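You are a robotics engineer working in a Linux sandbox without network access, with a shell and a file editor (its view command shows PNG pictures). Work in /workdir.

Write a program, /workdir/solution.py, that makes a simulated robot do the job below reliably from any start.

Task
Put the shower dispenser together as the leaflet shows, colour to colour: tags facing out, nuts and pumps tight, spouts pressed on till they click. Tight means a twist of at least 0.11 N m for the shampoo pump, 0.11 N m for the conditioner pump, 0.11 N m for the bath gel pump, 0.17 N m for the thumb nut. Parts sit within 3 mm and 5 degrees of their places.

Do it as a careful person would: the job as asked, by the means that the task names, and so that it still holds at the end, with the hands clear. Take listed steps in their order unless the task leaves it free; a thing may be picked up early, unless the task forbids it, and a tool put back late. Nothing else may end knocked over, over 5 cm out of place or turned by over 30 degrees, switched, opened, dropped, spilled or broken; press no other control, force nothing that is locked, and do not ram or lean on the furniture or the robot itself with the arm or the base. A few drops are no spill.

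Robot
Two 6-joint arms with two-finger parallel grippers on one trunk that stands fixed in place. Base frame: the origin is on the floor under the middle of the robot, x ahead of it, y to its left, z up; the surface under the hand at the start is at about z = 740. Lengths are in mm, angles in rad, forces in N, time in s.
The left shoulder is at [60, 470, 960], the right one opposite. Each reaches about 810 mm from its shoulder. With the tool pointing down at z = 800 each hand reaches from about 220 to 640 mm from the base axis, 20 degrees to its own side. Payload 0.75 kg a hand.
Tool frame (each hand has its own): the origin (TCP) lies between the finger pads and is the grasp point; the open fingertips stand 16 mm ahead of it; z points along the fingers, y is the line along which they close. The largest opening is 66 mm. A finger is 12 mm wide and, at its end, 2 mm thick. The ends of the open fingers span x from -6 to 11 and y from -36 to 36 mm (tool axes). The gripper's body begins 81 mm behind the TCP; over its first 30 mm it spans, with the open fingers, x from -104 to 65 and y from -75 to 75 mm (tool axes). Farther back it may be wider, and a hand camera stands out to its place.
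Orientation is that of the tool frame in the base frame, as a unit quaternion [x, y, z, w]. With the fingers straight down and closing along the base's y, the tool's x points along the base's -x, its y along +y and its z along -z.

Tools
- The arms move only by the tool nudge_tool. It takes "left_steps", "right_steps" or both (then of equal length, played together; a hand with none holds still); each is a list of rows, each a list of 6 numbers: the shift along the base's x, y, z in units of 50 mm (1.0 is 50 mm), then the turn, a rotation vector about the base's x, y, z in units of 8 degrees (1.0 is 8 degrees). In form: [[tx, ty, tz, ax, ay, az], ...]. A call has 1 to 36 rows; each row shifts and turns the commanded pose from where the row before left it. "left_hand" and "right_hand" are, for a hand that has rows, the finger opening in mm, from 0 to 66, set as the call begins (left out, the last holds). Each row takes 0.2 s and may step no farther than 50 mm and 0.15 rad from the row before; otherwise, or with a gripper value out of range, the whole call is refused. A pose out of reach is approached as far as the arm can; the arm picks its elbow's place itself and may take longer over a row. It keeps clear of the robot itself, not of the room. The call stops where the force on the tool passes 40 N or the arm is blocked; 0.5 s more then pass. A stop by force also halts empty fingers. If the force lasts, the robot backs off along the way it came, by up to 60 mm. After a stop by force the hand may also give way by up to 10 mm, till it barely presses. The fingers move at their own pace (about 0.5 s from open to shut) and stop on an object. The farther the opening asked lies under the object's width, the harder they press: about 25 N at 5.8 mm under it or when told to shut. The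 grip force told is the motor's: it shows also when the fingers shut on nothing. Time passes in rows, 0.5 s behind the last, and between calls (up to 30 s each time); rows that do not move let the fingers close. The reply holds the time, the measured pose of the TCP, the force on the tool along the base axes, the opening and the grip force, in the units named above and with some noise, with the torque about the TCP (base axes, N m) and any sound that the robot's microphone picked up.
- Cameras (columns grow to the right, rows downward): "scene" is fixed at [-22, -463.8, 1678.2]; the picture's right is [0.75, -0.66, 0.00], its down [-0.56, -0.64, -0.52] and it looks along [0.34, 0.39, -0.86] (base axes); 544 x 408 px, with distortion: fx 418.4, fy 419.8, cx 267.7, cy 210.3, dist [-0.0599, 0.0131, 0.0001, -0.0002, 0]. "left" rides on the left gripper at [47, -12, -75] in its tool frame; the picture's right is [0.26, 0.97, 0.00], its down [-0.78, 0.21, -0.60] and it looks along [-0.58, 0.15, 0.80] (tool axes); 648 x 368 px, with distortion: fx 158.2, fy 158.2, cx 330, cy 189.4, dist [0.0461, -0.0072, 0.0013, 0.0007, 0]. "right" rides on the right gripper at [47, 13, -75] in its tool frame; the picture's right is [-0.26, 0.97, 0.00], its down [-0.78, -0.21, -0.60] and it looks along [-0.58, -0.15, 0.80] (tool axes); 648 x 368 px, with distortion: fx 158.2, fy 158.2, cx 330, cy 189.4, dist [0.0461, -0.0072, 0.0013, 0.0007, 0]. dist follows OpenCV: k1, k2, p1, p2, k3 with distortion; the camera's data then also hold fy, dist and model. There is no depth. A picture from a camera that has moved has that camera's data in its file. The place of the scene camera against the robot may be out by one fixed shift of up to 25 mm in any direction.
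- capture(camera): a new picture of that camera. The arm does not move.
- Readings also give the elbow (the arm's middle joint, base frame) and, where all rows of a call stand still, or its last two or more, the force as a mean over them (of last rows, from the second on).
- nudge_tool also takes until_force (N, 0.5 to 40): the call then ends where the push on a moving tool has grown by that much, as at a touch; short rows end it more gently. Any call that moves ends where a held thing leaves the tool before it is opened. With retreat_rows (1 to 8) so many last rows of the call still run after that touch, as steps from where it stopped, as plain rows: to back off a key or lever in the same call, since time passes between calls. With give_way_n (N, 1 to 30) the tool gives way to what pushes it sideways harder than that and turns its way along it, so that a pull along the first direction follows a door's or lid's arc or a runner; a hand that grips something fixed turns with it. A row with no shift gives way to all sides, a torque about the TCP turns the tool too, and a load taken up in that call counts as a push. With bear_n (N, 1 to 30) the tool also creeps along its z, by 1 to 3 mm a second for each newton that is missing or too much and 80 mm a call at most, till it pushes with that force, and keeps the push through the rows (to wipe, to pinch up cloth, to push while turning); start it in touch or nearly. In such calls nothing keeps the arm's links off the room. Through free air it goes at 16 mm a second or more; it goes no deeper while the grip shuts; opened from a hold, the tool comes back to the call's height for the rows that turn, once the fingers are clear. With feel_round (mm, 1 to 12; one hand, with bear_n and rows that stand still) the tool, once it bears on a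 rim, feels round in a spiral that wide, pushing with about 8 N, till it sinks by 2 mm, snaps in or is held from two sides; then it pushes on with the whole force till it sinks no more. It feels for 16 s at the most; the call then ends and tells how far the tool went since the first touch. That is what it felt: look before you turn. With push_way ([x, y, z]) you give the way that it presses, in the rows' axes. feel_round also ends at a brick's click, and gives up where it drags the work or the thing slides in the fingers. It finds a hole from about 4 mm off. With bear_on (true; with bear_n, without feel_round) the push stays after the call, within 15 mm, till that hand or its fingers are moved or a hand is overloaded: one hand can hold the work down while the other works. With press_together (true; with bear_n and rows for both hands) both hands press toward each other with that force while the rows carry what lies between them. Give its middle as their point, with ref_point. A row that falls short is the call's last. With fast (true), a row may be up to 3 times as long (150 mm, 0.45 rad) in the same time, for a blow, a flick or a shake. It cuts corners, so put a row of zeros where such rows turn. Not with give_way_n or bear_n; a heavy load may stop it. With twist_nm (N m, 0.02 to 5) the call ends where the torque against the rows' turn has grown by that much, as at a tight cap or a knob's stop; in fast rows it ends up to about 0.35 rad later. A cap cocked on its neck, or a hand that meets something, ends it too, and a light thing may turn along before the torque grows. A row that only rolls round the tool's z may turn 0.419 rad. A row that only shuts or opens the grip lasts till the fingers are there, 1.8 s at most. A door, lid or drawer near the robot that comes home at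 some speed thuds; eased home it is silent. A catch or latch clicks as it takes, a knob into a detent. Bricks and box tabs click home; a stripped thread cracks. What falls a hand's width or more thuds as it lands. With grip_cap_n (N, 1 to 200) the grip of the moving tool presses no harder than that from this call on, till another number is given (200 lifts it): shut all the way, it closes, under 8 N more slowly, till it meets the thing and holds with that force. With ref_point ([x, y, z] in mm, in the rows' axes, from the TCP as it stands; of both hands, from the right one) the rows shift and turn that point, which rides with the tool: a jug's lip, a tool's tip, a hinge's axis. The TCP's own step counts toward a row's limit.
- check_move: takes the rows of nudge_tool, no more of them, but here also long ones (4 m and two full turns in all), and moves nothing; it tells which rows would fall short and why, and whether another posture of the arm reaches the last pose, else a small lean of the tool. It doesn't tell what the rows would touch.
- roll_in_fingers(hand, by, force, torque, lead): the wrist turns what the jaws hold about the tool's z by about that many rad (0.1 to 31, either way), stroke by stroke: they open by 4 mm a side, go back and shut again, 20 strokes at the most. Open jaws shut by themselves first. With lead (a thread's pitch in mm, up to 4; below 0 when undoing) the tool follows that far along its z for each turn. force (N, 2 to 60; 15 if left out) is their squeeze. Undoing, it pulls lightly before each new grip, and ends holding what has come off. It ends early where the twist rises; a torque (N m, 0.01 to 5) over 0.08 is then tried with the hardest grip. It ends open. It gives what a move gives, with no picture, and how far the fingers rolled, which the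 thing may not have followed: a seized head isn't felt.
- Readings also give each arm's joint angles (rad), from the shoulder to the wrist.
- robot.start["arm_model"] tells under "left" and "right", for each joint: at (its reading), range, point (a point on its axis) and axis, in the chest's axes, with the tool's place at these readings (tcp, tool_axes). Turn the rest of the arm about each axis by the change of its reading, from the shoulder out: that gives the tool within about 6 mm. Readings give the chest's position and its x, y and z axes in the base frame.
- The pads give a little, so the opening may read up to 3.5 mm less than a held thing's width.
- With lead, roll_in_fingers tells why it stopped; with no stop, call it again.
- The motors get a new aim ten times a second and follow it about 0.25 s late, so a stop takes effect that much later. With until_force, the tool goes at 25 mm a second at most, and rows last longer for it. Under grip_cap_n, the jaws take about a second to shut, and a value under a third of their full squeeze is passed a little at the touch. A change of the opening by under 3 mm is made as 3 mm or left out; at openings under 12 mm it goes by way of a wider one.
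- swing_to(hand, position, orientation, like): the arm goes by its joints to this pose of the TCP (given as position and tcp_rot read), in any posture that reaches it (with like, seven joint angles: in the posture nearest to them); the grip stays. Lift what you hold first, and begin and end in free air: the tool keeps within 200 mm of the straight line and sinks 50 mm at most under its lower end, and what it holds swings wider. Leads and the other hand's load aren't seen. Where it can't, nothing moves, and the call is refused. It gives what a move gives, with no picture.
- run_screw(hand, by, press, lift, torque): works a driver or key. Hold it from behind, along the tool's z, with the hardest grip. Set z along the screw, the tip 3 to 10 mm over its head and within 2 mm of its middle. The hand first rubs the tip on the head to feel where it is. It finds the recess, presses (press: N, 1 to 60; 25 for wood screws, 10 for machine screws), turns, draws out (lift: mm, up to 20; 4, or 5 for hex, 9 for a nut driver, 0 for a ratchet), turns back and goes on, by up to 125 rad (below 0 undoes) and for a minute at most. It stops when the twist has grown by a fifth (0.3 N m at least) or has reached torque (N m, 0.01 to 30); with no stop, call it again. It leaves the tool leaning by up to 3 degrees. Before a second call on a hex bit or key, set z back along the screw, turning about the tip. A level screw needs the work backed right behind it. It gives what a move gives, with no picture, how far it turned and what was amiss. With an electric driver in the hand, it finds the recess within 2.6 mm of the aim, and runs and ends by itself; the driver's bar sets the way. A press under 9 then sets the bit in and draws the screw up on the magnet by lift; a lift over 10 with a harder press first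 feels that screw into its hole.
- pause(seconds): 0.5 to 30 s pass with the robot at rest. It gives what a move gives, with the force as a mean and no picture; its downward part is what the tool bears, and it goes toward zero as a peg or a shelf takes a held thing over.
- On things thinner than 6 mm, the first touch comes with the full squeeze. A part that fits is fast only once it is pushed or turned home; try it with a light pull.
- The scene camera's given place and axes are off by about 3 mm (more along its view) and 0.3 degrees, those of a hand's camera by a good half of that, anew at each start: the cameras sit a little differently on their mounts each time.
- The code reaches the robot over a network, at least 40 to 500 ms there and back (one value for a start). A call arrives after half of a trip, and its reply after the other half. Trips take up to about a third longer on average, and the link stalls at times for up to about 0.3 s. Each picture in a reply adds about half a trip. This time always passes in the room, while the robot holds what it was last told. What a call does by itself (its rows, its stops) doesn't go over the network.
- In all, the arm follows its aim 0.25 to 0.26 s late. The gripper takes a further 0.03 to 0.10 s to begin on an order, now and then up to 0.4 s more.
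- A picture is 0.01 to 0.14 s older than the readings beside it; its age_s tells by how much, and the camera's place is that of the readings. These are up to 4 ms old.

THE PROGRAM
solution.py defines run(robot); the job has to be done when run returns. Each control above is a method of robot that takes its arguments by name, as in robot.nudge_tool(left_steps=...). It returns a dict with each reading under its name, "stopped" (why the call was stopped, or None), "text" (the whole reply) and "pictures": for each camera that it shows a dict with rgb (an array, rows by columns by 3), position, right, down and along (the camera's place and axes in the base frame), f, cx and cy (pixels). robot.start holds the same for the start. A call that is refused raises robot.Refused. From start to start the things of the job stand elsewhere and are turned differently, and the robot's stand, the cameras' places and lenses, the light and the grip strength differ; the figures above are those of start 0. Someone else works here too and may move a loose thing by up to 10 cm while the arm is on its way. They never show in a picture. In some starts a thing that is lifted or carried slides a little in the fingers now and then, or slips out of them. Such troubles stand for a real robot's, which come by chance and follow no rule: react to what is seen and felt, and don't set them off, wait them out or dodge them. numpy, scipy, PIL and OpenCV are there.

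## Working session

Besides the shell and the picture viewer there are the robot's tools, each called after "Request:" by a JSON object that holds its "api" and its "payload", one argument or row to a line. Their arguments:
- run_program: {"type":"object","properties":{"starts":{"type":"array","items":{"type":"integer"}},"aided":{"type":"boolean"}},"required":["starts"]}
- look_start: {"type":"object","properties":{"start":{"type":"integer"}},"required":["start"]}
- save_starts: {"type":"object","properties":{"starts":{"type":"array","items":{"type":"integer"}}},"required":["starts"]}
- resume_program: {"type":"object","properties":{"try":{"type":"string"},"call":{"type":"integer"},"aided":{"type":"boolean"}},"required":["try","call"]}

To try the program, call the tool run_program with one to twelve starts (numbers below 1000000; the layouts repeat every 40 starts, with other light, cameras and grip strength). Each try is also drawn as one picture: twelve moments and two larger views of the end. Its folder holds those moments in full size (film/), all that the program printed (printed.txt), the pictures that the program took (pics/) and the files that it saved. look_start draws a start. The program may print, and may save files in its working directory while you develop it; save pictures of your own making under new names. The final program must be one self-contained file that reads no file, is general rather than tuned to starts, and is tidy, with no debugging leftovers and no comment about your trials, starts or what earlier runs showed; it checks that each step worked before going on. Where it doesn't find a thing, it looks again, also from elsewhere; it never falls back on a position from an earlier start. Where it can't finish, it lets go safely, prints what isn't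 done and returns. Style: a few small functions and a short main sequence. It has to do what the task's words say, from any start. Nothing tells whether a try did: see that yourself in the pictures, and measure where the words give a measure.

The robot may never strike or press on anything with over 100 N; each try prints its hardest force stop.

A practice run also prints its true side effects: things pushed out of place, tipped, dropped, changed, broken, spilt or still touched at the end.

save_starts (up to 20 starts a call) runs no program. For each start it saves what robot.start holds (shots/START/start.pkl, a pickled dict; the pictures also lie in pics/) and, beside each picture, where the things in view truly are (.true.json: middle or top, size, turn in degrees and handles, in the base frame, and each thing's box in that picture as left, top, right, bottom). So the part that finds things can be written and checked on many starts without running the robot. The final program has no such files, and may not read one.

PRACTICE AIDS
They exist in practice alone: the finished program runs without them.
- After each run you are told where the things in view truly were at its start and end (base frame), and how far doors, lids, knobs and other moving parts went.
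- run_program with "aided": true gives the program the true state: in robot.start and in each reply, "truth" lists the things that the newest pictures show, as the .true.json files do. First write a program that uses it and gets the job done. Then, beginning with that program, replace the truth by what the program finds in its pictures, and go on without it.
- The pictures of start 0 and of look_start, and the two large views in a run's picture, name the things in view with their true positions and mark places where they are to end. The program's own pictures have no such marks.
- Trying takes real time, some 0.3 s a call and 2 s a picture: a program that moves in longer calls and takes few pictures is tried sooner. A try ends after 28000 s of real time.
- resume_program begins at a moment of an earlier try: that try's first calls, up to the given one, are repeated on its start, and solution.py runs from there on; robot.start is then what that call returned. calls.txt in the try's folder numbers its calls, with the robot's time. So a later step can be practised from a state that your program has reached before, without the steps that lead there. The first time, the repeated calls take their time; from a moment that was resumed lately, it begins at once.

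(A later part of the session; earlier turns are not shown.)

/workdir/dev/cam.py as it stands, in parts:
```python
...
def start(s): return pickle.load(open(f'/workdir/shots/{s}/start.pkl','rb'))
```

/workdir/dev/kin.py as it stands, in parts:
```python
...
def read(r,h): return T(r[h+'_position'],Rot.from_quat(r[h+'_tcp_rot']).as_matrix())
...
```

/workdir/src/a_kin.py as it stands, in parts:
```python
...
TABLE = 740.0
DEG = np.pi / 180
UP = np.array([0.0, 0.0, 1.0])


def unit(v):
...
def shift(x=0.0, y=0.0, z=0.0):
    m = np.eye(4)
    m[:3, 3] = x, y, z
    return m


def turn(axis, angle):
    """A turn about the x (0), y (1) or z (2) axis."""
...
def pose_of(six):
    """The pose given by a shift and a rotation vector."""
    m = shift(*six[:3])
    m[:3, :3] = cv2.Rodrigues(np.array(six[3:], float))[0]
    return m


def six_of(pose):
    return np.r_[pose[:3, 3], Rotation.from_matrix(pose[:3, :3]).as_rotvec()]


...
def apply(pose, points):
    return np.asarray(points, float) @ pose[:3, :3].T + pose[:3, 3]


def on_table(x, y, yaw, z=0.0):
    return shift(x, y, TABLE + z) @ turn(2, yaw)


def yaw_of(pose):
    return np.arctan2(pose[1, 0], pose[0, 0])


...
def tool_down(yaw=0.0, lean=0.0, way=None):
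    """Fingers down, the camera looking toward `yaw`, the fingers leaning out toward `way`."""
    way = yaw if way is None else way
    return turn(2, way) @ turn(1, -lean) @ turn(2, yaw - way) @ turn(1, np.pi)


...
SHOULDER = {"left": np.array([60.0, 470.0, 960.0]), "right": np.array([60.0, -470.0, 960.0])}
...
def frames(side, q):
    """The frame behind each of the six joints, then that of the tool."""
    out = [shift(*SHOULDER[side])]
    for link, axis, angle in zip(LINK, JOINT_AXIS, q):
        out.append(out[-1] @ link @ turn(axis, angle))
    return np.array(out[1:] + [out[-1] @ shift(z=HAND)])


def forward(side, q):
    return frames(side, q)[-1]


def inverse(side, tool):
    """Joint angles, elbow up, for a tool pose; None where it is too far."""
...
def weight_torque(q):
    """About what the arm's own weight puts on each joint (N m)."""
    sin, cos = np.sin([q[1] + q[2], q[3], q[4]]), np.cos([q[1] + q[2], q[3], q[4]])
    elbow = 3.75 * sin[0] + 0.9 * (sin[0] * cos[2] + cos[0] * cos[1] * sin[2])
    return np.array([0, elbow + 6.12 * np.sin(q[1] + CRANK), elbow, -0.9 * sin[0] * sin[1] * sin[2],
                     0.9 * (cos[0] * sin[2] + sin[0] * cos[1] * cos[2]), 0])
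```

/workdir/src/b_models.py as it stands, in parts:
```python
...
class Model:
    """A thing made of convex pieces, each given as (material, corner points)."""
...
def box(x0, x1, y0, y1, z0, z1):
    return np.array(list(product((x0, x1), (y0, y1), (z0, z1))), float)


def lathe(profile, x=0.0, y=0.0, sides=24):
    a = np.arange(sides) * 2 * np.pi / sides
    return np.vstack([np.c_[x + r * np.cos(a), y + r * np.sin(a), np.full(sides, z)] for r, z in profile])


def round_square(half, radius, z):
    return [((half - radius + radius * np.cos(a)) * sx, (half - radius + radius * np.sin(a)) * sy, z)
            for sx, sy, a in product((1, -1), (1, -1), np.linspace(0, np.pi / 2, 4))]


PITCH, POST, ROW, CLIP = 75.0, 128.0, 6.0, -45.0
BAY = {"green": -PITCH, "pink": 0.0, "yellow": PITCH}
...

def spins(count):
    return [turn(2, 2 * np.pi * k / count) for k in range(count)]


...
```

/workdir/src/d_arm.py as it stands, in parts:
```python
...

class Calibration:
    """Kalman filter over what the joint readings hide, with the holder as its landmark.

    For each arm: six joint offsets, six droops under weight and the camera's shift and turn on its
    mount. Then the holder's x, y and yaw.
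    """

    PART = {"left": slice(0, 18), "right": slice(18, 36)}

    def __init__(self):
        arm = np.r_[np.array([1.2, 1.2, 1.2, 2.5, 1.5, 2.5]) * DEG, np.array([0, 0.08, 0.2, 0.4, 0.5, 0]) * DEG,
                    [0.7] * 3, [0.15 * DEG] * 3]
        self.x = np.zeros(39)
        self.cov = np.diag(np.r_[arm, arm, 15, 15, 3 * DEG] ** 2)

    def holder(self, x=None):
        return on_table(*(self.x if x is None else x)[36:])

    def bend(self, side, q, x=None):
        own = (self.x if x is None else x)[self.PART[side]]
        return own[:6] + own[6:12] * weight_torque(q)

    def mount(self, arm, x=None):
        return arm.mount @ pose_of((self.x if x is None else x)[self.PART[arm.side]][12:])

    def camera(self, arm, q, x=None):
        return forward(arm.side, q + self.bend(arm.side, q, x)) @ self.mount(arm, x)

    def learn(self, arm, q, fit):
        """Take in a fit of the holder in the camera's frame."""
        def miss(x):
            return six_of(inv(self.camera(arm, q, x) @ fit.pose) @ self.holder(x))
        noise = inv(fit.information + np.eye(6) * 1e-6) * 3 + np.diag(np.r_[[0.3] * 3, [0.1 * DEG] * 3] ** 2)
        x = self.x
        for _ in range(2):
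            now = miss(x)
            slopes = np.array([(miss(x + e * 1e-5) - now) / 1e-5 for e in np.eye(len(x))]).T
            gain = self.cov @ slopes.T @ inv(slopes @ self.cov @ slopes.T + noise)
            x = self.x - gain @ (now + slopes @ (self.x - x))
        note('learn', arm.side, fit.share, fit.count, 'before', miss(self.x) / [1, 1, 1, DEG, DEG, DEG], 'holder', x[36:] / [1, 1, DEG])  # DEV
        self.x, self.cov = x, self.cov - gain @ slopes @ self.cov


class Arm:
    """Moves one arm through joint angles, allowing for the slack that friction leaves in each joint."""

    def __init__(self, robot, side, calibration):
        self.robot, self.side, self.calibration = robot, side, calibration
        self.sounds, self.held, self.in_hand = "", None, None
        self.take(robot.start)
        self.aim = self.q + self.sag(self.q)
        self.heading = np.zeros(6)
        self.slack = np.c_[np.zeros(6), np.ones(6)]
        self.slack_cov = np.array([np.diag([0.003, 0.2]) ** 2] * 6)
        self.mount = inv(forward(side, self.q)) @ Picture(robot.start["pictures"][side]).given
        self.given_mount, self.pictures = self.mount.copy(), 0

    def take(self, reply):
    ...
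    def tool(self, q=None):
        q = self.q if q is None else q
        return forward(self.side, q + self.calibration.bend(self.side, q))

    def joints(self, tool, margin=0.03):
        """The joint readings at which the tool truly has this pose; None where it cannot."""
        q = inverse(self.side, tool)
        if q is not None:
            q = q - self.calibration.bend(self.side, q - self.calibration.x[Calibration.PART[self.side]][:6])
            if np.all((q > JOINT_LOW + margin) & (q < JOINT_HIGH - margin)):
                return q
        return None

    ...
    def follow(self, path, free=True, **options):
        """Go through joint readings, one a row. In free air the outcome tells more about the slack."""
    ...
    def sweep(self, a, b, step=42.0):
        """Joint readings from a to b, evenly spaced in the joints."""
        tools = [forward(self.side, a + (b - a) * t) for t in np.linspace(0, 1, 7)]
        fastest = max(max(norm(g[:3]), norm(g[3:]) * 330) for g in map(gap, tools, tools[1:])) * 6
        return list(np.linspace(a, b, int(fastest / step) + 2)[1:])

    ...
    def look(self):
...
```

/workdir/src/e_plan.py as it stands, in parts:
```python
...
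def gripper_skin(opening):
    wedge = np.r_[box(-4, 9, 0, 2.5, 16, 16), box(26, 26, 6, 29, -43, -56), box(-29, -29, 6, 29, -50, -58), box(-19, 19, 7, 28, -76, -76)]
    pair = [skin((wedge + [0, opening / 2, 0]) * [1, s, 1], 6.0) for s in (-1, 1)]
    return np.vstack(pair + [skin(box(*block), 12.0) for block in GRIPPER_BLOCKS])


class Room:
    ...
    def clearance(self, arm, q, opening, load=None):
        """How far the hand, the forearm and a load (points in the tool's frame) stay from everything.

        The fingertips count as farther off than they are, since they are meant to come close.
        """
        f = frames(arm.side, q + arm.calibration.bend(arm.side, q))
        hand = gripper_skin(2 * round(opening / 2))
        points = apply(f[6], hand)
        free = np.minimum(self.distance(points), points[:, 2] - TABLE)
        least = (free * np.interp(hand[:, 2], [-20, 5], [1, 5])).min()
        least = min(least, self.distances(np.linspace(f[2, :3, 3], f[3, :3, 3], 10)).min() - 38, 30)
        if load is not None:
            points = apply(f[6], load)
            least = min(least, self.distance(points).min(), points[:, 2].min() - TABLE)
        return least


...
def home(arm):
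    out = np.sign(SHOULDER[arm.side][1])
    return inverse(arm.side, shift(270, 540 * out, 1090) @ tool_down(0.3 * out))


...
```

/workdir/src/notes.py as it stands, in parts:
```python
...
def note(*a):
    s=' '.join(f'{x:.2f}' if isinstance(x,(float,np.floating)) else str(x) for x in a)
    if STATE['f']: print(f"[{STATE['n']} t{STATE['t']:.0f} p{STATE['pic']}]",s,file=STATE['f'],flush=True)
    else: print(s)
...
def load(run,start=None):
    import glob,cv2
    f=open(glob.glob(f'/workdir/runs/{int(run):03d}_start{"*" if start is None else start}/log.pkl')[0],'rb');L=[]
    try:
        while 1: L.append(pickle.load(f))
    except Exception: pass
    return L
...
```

View /workdir/view/a.png

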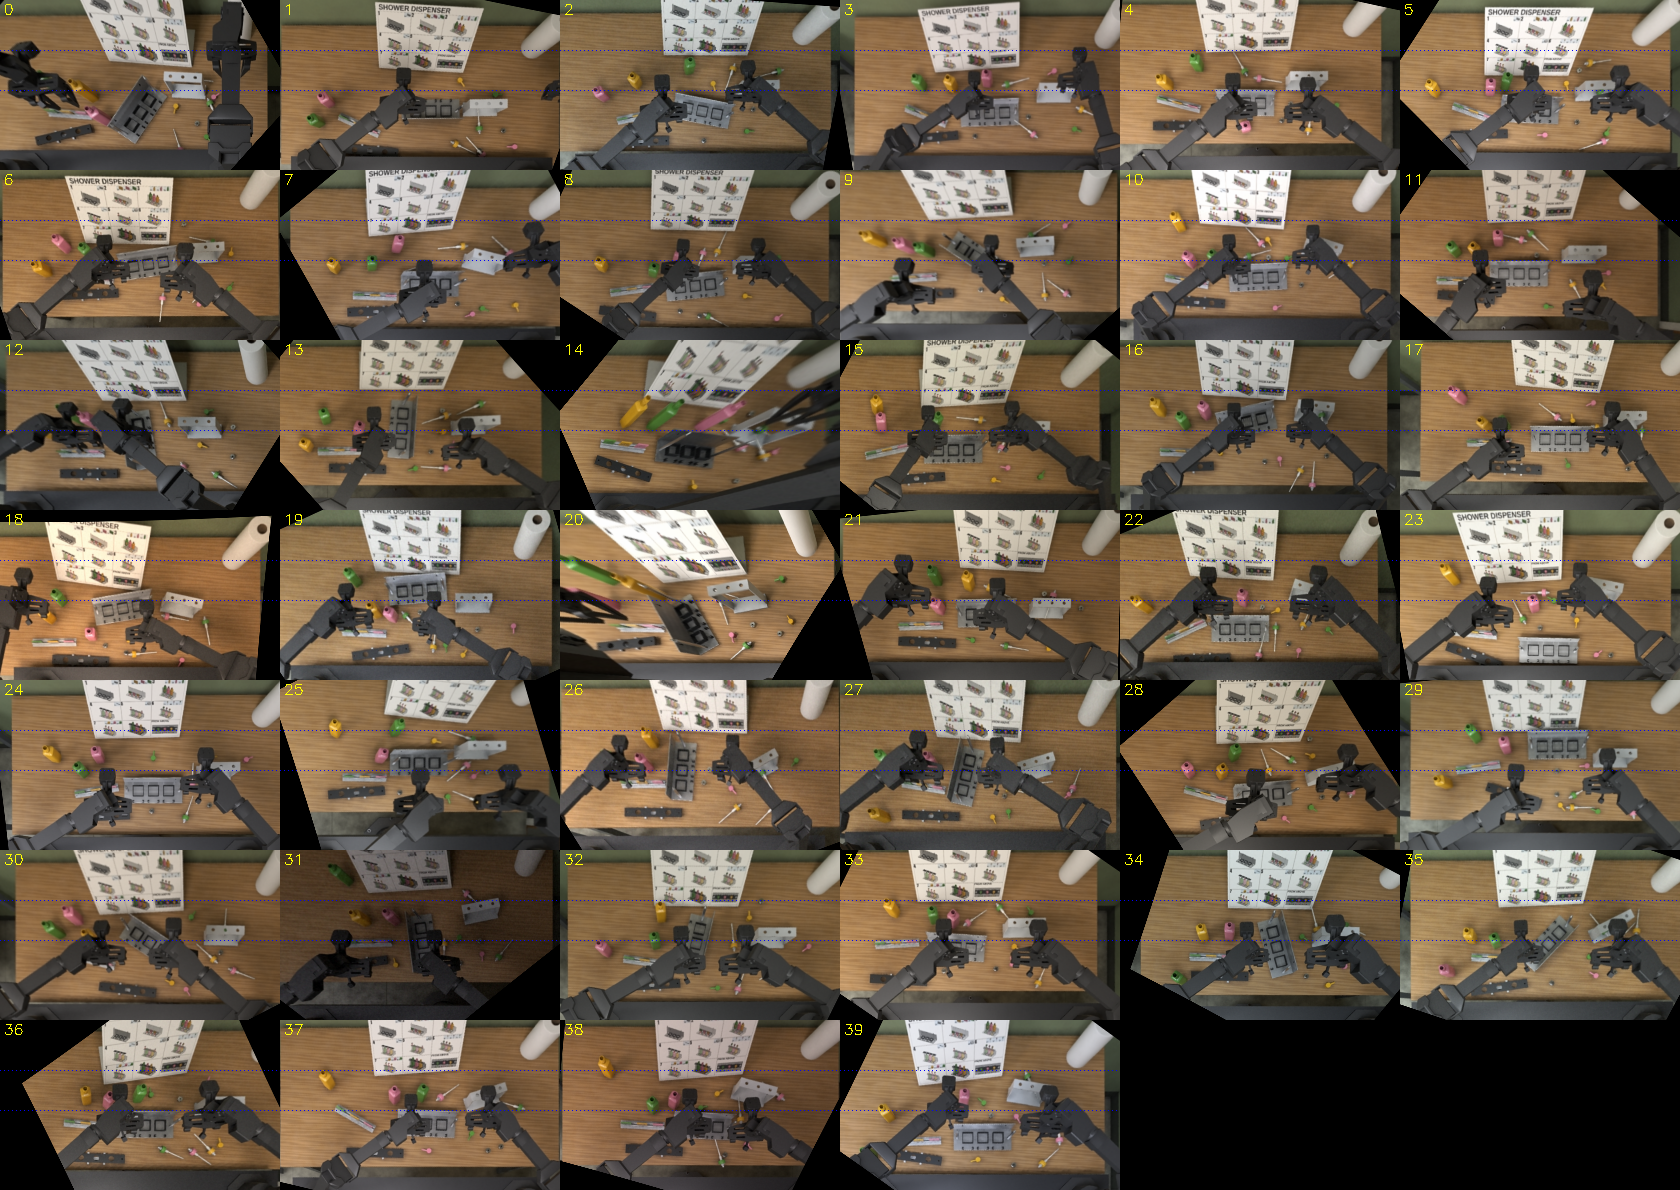

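```bash
cd /workdir; mkdir -p old && cp -r src old/src_v1; cd src; rm exp0.py exp1.py exp2.py exp3.py t_*.py
python3 - <<'E'
import re
s=open('b_models.py').read()
a=s.index('PITCH, POST, ROW');b=s.index('def spins')
s=s[:a]+'''PITCH, POST, ROW, CLIP = 75.0, 128.0, 5.0, -46.3
BAY = {"green": -PITCH, "pink": 0.0, "yellow": PITCH}


def holder_shape():
    pieces = [("steel", box(-144.6, 144.6, -55, 54.6, 7.6, 7.9)), ("steel", box(-144.6, 144.6, 51.3, 54.6, 7.9, 84.8))]
    for x, s in product(BAY.values(), (-1, 1)):
        pieces += [("black", box(x - 26.7, x + 26.7, ROW + s * 23.8, ROW + s * 26.7, 7.9, 27.7)),
                   ("black", box(x + s * 23.8, x + s * 26.7, ROW - 26.7, ROW + 26.7, 7.9, 27.7)),
                   ("black", box(x + s * 25.6, x + s * 28.9, CLIP - 5.9, CLIP + 5.9, 7.9, 22))]
        pieces += [("black", box(x + s * 20.1, x + s * 28.9, CLIP + t * 3, CLIP + t * 5.9, 7.9, 22)) for t in (-1, 1)]
    for x in (-POST, POST):
        pieces += [("bright", lathe([(6.6, 8), (6.6, 121.7)], x, ROW, 16)), ("unseen", lathe([(3, 121.7), (3, 138)], x, ROW, 8))]
    return pieces


def refill_shape(colour):
    body = round_square(22.4, 9.3, 1) + round_square(22.7, 9.3, 3.3) + round_square(22.7, 9.3, 103.7) + round_square(15, 12, 111.2)
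    return [(colour, np.array(body)), (colour, lathe([(11.7, 111.2), (11.7, 137.2)]))]


def tag_shape(colour):
    return [(colour, box(-24.6, 24.6, -2, 2, 0, 34.1))]


def plate_shape():
    return ([("slate", box(-142, 142, -21.9, 21.9, 0, 6))]
            + [("bright", lathe([(13.9, 6), (13.9, 6.1)], x)) for x in BAY.values()]
            + [("black", lathe([(3.9, 6), (3.9, 6.1)], x, sides=12)) for x in (-POST, POST)])


def nut_shape():
    return [("steel", lathe([(12, 11.3), (12, 11.6)])), ("black", lathe([(3.3, 11.9), (3.3, 12)], sides=12))]


def pump_shape(colour):
    """The origin is the middle of the collar's lower rim."""
    white = ([(6.9, 17.5), (6.9, 26.4)], [(2.9, 26.4), (2.9, 35.3)], [(5.3, 0), (5.3, -17.5), (2, -25.8)], [(2, -25.8), (2, -108)])
    return [(colour, lathe([(16.1, 0), (16.1, 17.5)]))] + [("white", lathe(p, sides=12)) for p in white]


def spout_shape(colour):
    nozzle = apply(shift(z=14.5) @ turn(0, np.pi / 2), lathe([(3.6, 10), (3.6, 37.6)], sides=8))
    return [(colour, lathe([(11.2, 0), (11.4, 19.9)])), (colour, nozzle)]


@lru_cache(None)
def fingers(opening):
    pieces = []
    for s in (-1, 1):
        wedge = np.r_[box(-2.2, 8.4, 0.3, 2.1, 15.2, 15.2), box(20.2, 20.2, 7.3, 29.2, -45, -45), box(-29.7, -29.7, 8.5, 26.9, -57.4, -57.4)]
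        knuckle = lathe([(10, 7.3), (10, 26.9)], 16.4, -50, 12)[:, [0, 2, 1]]
        for corners in (wedge, knuckle, box(-18.9, 18.3, 7.3, 26.9, -81, -56)):
            pieces.append(("black", (corners + [0, opening / 2, 0]) * [1, s, 1]))
    return Model(pieces, 1.0)


'''+s[b:]
open('b_models.py','w').write(s)

s=open('d_arm.py').read()
a=s.index('class Calibration');b=s.index('class Arm')
s=s[:a]+'''class Calibration:
    """Kalman filter over what the joint readings hide, with the holder as its landmark.

    For each arm: six joint offsets, six droops under weight, the camera's shift and turn on its
    mount and the shoulder's on the trunk. Then the holder's x, y and yaw.
    """

    PART = {"left": slice(0, 24), "right": slice(24, 48)}

    def __init__(self):
        arm = np.r_[np.array([1.2, 1.2, 1.2, 2.5, 1.5, 2.5]) * DEG, np.array([0, 0.05, 0.1, 0.3, 0.3, 0]) * DEG,
                    [1.5] * 3, [0.2 * DEG] * 3, [2.0] * 3, [0.3 * DEG] * 3]
        self.x = np.zeros(51)
        self.cov = np.diag(np.r_[arm, arm, 0, 0, 0] ** 2)

    def state(self, side, x=None):
        return (self.x if x is None else x)[self.PART[side]].reshape(4, 6)

    def holder(self, x=None):
        return on_table(*(self.x if x is None else x)[48:])

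    def loosen_holder(self, by, pose=None):
        """Allow for the holder standing that many mm off."""
        self.cov[48:, 48:] += np.diag([by, by, by / 150]) ** 2
        if pose is not None:
            self.x[48:] = *pose[:2, 3], yaw_of(pose)

    def bend(self, side, q, x=None):
        offsets, droops = self.state(side, x)[:2]
        return offsets + droops * weight_torque(q)

    def trunk(self, side, x=None):
        return shift(*SHOULDER[side]) @ pose_of(self.state(side, x)[3]) @ shift(*-SHOULDER[side])

    def tool(self, side, q, x=None):
        return self.trunk(side, x) @ forward(side, q + self.bend(side, q, x))

    def mount(self, arm, x=None):
        return arm.mount @ pose_of(self.state(arm.side, x)[2])

    def camera(self, arm, q, x=None):
        return self.tool(arm.side, q, x) @ self.mount(arm, x)

    def learn(self, expected, fit):
        """Take in a fit in the camera's frame; expected(x) is the pose that a state foretells for it."""
        def miss(x):
            return six_of(inv(fit.pose) @ expected(x))
        noise = inv(fit.information + np.eye(6) * 1e-6) * 3 + np.diag(np.r_[[0.3] * 3, [0.1 * DEG] * 3] ** 2)
        x = self.x
        for _ in range(2):
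            now = miss(x)
            slopes = np.array([(miss(x + e * 1e-5) - now) / 1e-5 for e in np.eye(len(x))]).T
            gain = self.cov @ slopes.T @ inv(slopes @ self.cov @ slopes.T + noise)
            x = self.x - gain @ (now + slopes @ (self.x - x))
        note('learn', fit.share, fit.count, 'before', miss(self.x) / UNITS, 'holder', x[48:] / [1, 1, DEG])  # DEV
        self.x, self.cov = x, self.cov - gain @ slopes @ self.cov


'''+s[b:]
s=s.replace('''        self.given_mount, self.pictures = self.mount.copy(), 0
''','''        self.pictures = 0
''')
s=s.replace('''        q = self.q if q is None else q
        return forward(self.side, q + self.calibration.bend(self.side, q))
''','''        return self.calibration.tool(self.side, self.q if q is None else q)
''')
s=s.replace('''        q = inverse(self.side, tool)
        if q is not None:
            q = q - self.calibration.bend(self.side, q - self.calibration.x[Calibration.PART[self.side]][:6])
''','''        q = inverse(self.side, inv(self.calibration.trunk(self.side)) @ tool)
        if q is not None:
            q = q - self.calibration.bend(self.side, q - self.calibration.state(self.side)[0])
''')
s=s.replace('self.given_mount','self.mount')
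open('d_arm.py','w').write(s)
s=open('a_kin.py').read()
s=s.replace("UP = np.array([0.0, 0.0, 1.0])\n","UP = np.array([0.0, 0.0, 1.0])\nUNITS = np.array([1, 1, 1, DEG, DEG, DEG])  # DEV\n")
open('a_kin.py','w').write(s)
s=open('e_plan.py').read()
s=s.replace("f = frames(arm.side, q + arm.calibration.bend(arm.side, q))","f = arm.calibration.trunk(arm.side) @ frames(arm.side, q + arm.calibration.bend(arm.side, q))")
open('e_plan.py','w').write(s)
E
cat > exp.py <<'E'
from e_plan import *
SURVEY=[(290,450,950,0,0),(440,450,960,5,0),(580,450,970,20,0),(560,170,970,25,20),(450,130,970,10,25),(310,130,960,0,25)]
def go(arm,M,**k):
    q=M if len(M)==6 else arm.joints(M)
    if q is None: note('UNREACH',M[:3,3]);return False
    arm.follow(arm.sweep(arm.q,q),**k);return True
def az(arm,p): d=np.array(p[:2])-SHOULDER[arm.side][:2];return np.arctan2(d[1],d[0])
def run(robot):
    cal=Calibration();L,R=[Arm(robot,s,cal) for s in('left','right')]
    for a in(L,R): go(a,home(a))
    r=robot.capture(camera='scene');T=r['truth'];T=T['things'] if isinstance(T,dict) else T
    h=[t for t in T if t['name']=='dispenser holder'][0];H=on_table(*h['centre'][:2],h['yaw']*DEG)
    for arm,s in((L,1),(R,-1)):
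        for x,y,z,lean,yaw in SURVEY:
            if go(arm,shift(x,y*s,z)@tool_down(-s*yaw*DEG,lean*DEG),opening=14): arm.look()
        a=az(arm,H[:3,3])
        for d,z,lean,dy,dw in [(50,200,15,0,0),(30,185,10,55,0),(90,185,30,45,45),(70,185,30,0,0),(30,185,10,-55,0),(90,185,30,-45,-45)]:
            for more in(0,10,20,30):
                M=shift(H[0,3]-d*np.cos(a+dy*DEG)-2*more*np.cos(a),H[1,3]-d*np.sin(a+dy*DEG)-2*more*np.sin(a),TABLE+z)@tool_down(a+dy*DEG,(lean+more)*DEG,a+dw*DEG)
                if go(arm,M,opening=66): arm.look();break
        go(arm,home(arm))
E
cat > /tmp/a.py <<'E'
import sys,pickle; sys.path[:0]=['/workdir/src','/workdir/dev']
from e_plan import *
class R: pass
def pts(side,q):
    f=frames(side,q);return np.r_[apply(f[6],gripper_skin(66)[::5])],np.linspace(f[2,:3,3],f[3,:3,3],10)
from scipy.spatial.distance import cdist
out=[]
for s in range(40):
    r=R();r.start=pickle.load(open(f'/workdir/shots/{s}/start.pkl','rb'));c=Calibration();L,Rr=[Arm(r,x,c) for x in('left','right')]
    o=pts('right',Rr.q)[0];d=[cdist(pts('left',q)[0],o).min() for q in [L.q]+L.sweep(L.q,home(L),15)]
    z=min(forward(a.side,q)[2,3] for a in(L,Rr) for q in a.sweep(a.q,home(a)))
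    out.append((s,round(d[0]),round(min(d)),round(z)))
print(out)
import exp
for x,y,z,lean,yaw in exp.SURVEY: print(L.joints(shift(x,y,z)@tool_down(-yaw*DEG,lean*DEG)))
E
python3 /tmp/a.py
```

```text
[(0, 409, 409, 1054), (1, 410, 410, 1054), (2, 182, 182, 982), (3, 247, 247, 982), (4, 91, 91, 1016), (5, 139, 139, 1026), (6, 103, 103, 1036), (7, 252, 252, 1032), (8, 144, 144, 982), (9, 137, 137, 983), (10, 154, 154, 1006), (11, 182, 182, 1059), (12, 101, 101, 982), (13, 184, 184, 981), (14, 150, 150, 1042), (15, 164, 164, 1002), (16, 120, 120, 1009), (17, 207, 207, 1018), (18, 264, 264, 1000), (19, 123, 123, 1075), (20, 109, 109, 1004), (21, 152, 152, 1062), (22, 168, 168, 1058), (23, 157, 157, 984), (24, 167, 167, 1045), (25, 128, 128, 1038), (26, 241, 241, 1031), (27, 123, 123, 1019), (28, 189, 189, 1021), (29, 164, 164, 1028), (30, 126, 126, 982), (31, 130, 130, 1030), (32, 51, 51, 1062), (33, 135, 135, 1059), (34, 127, 127, 982), (35, 153, 153, 1002), (36, 127, 127, 1031), (37, 127, 127, 1023), (38, 71, 71, 1002), (39, 196, 196, 982)]
[-0.09 -0.35  2.31  0.    1.19 -0.09]
[-0.06  0.07  1.83  0.01  1.16 -0.06]
[-0.04  0.35  1.43  0.02  1.01 -0.05]
[-0.57  0.53  1.17  0.11  1.02 -0.26]
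[-0.74  0.46  1.23  0.05  1.28 -0.31]
[-0.94  0.25  1.58  0.    1.31 -0.5 ]
```

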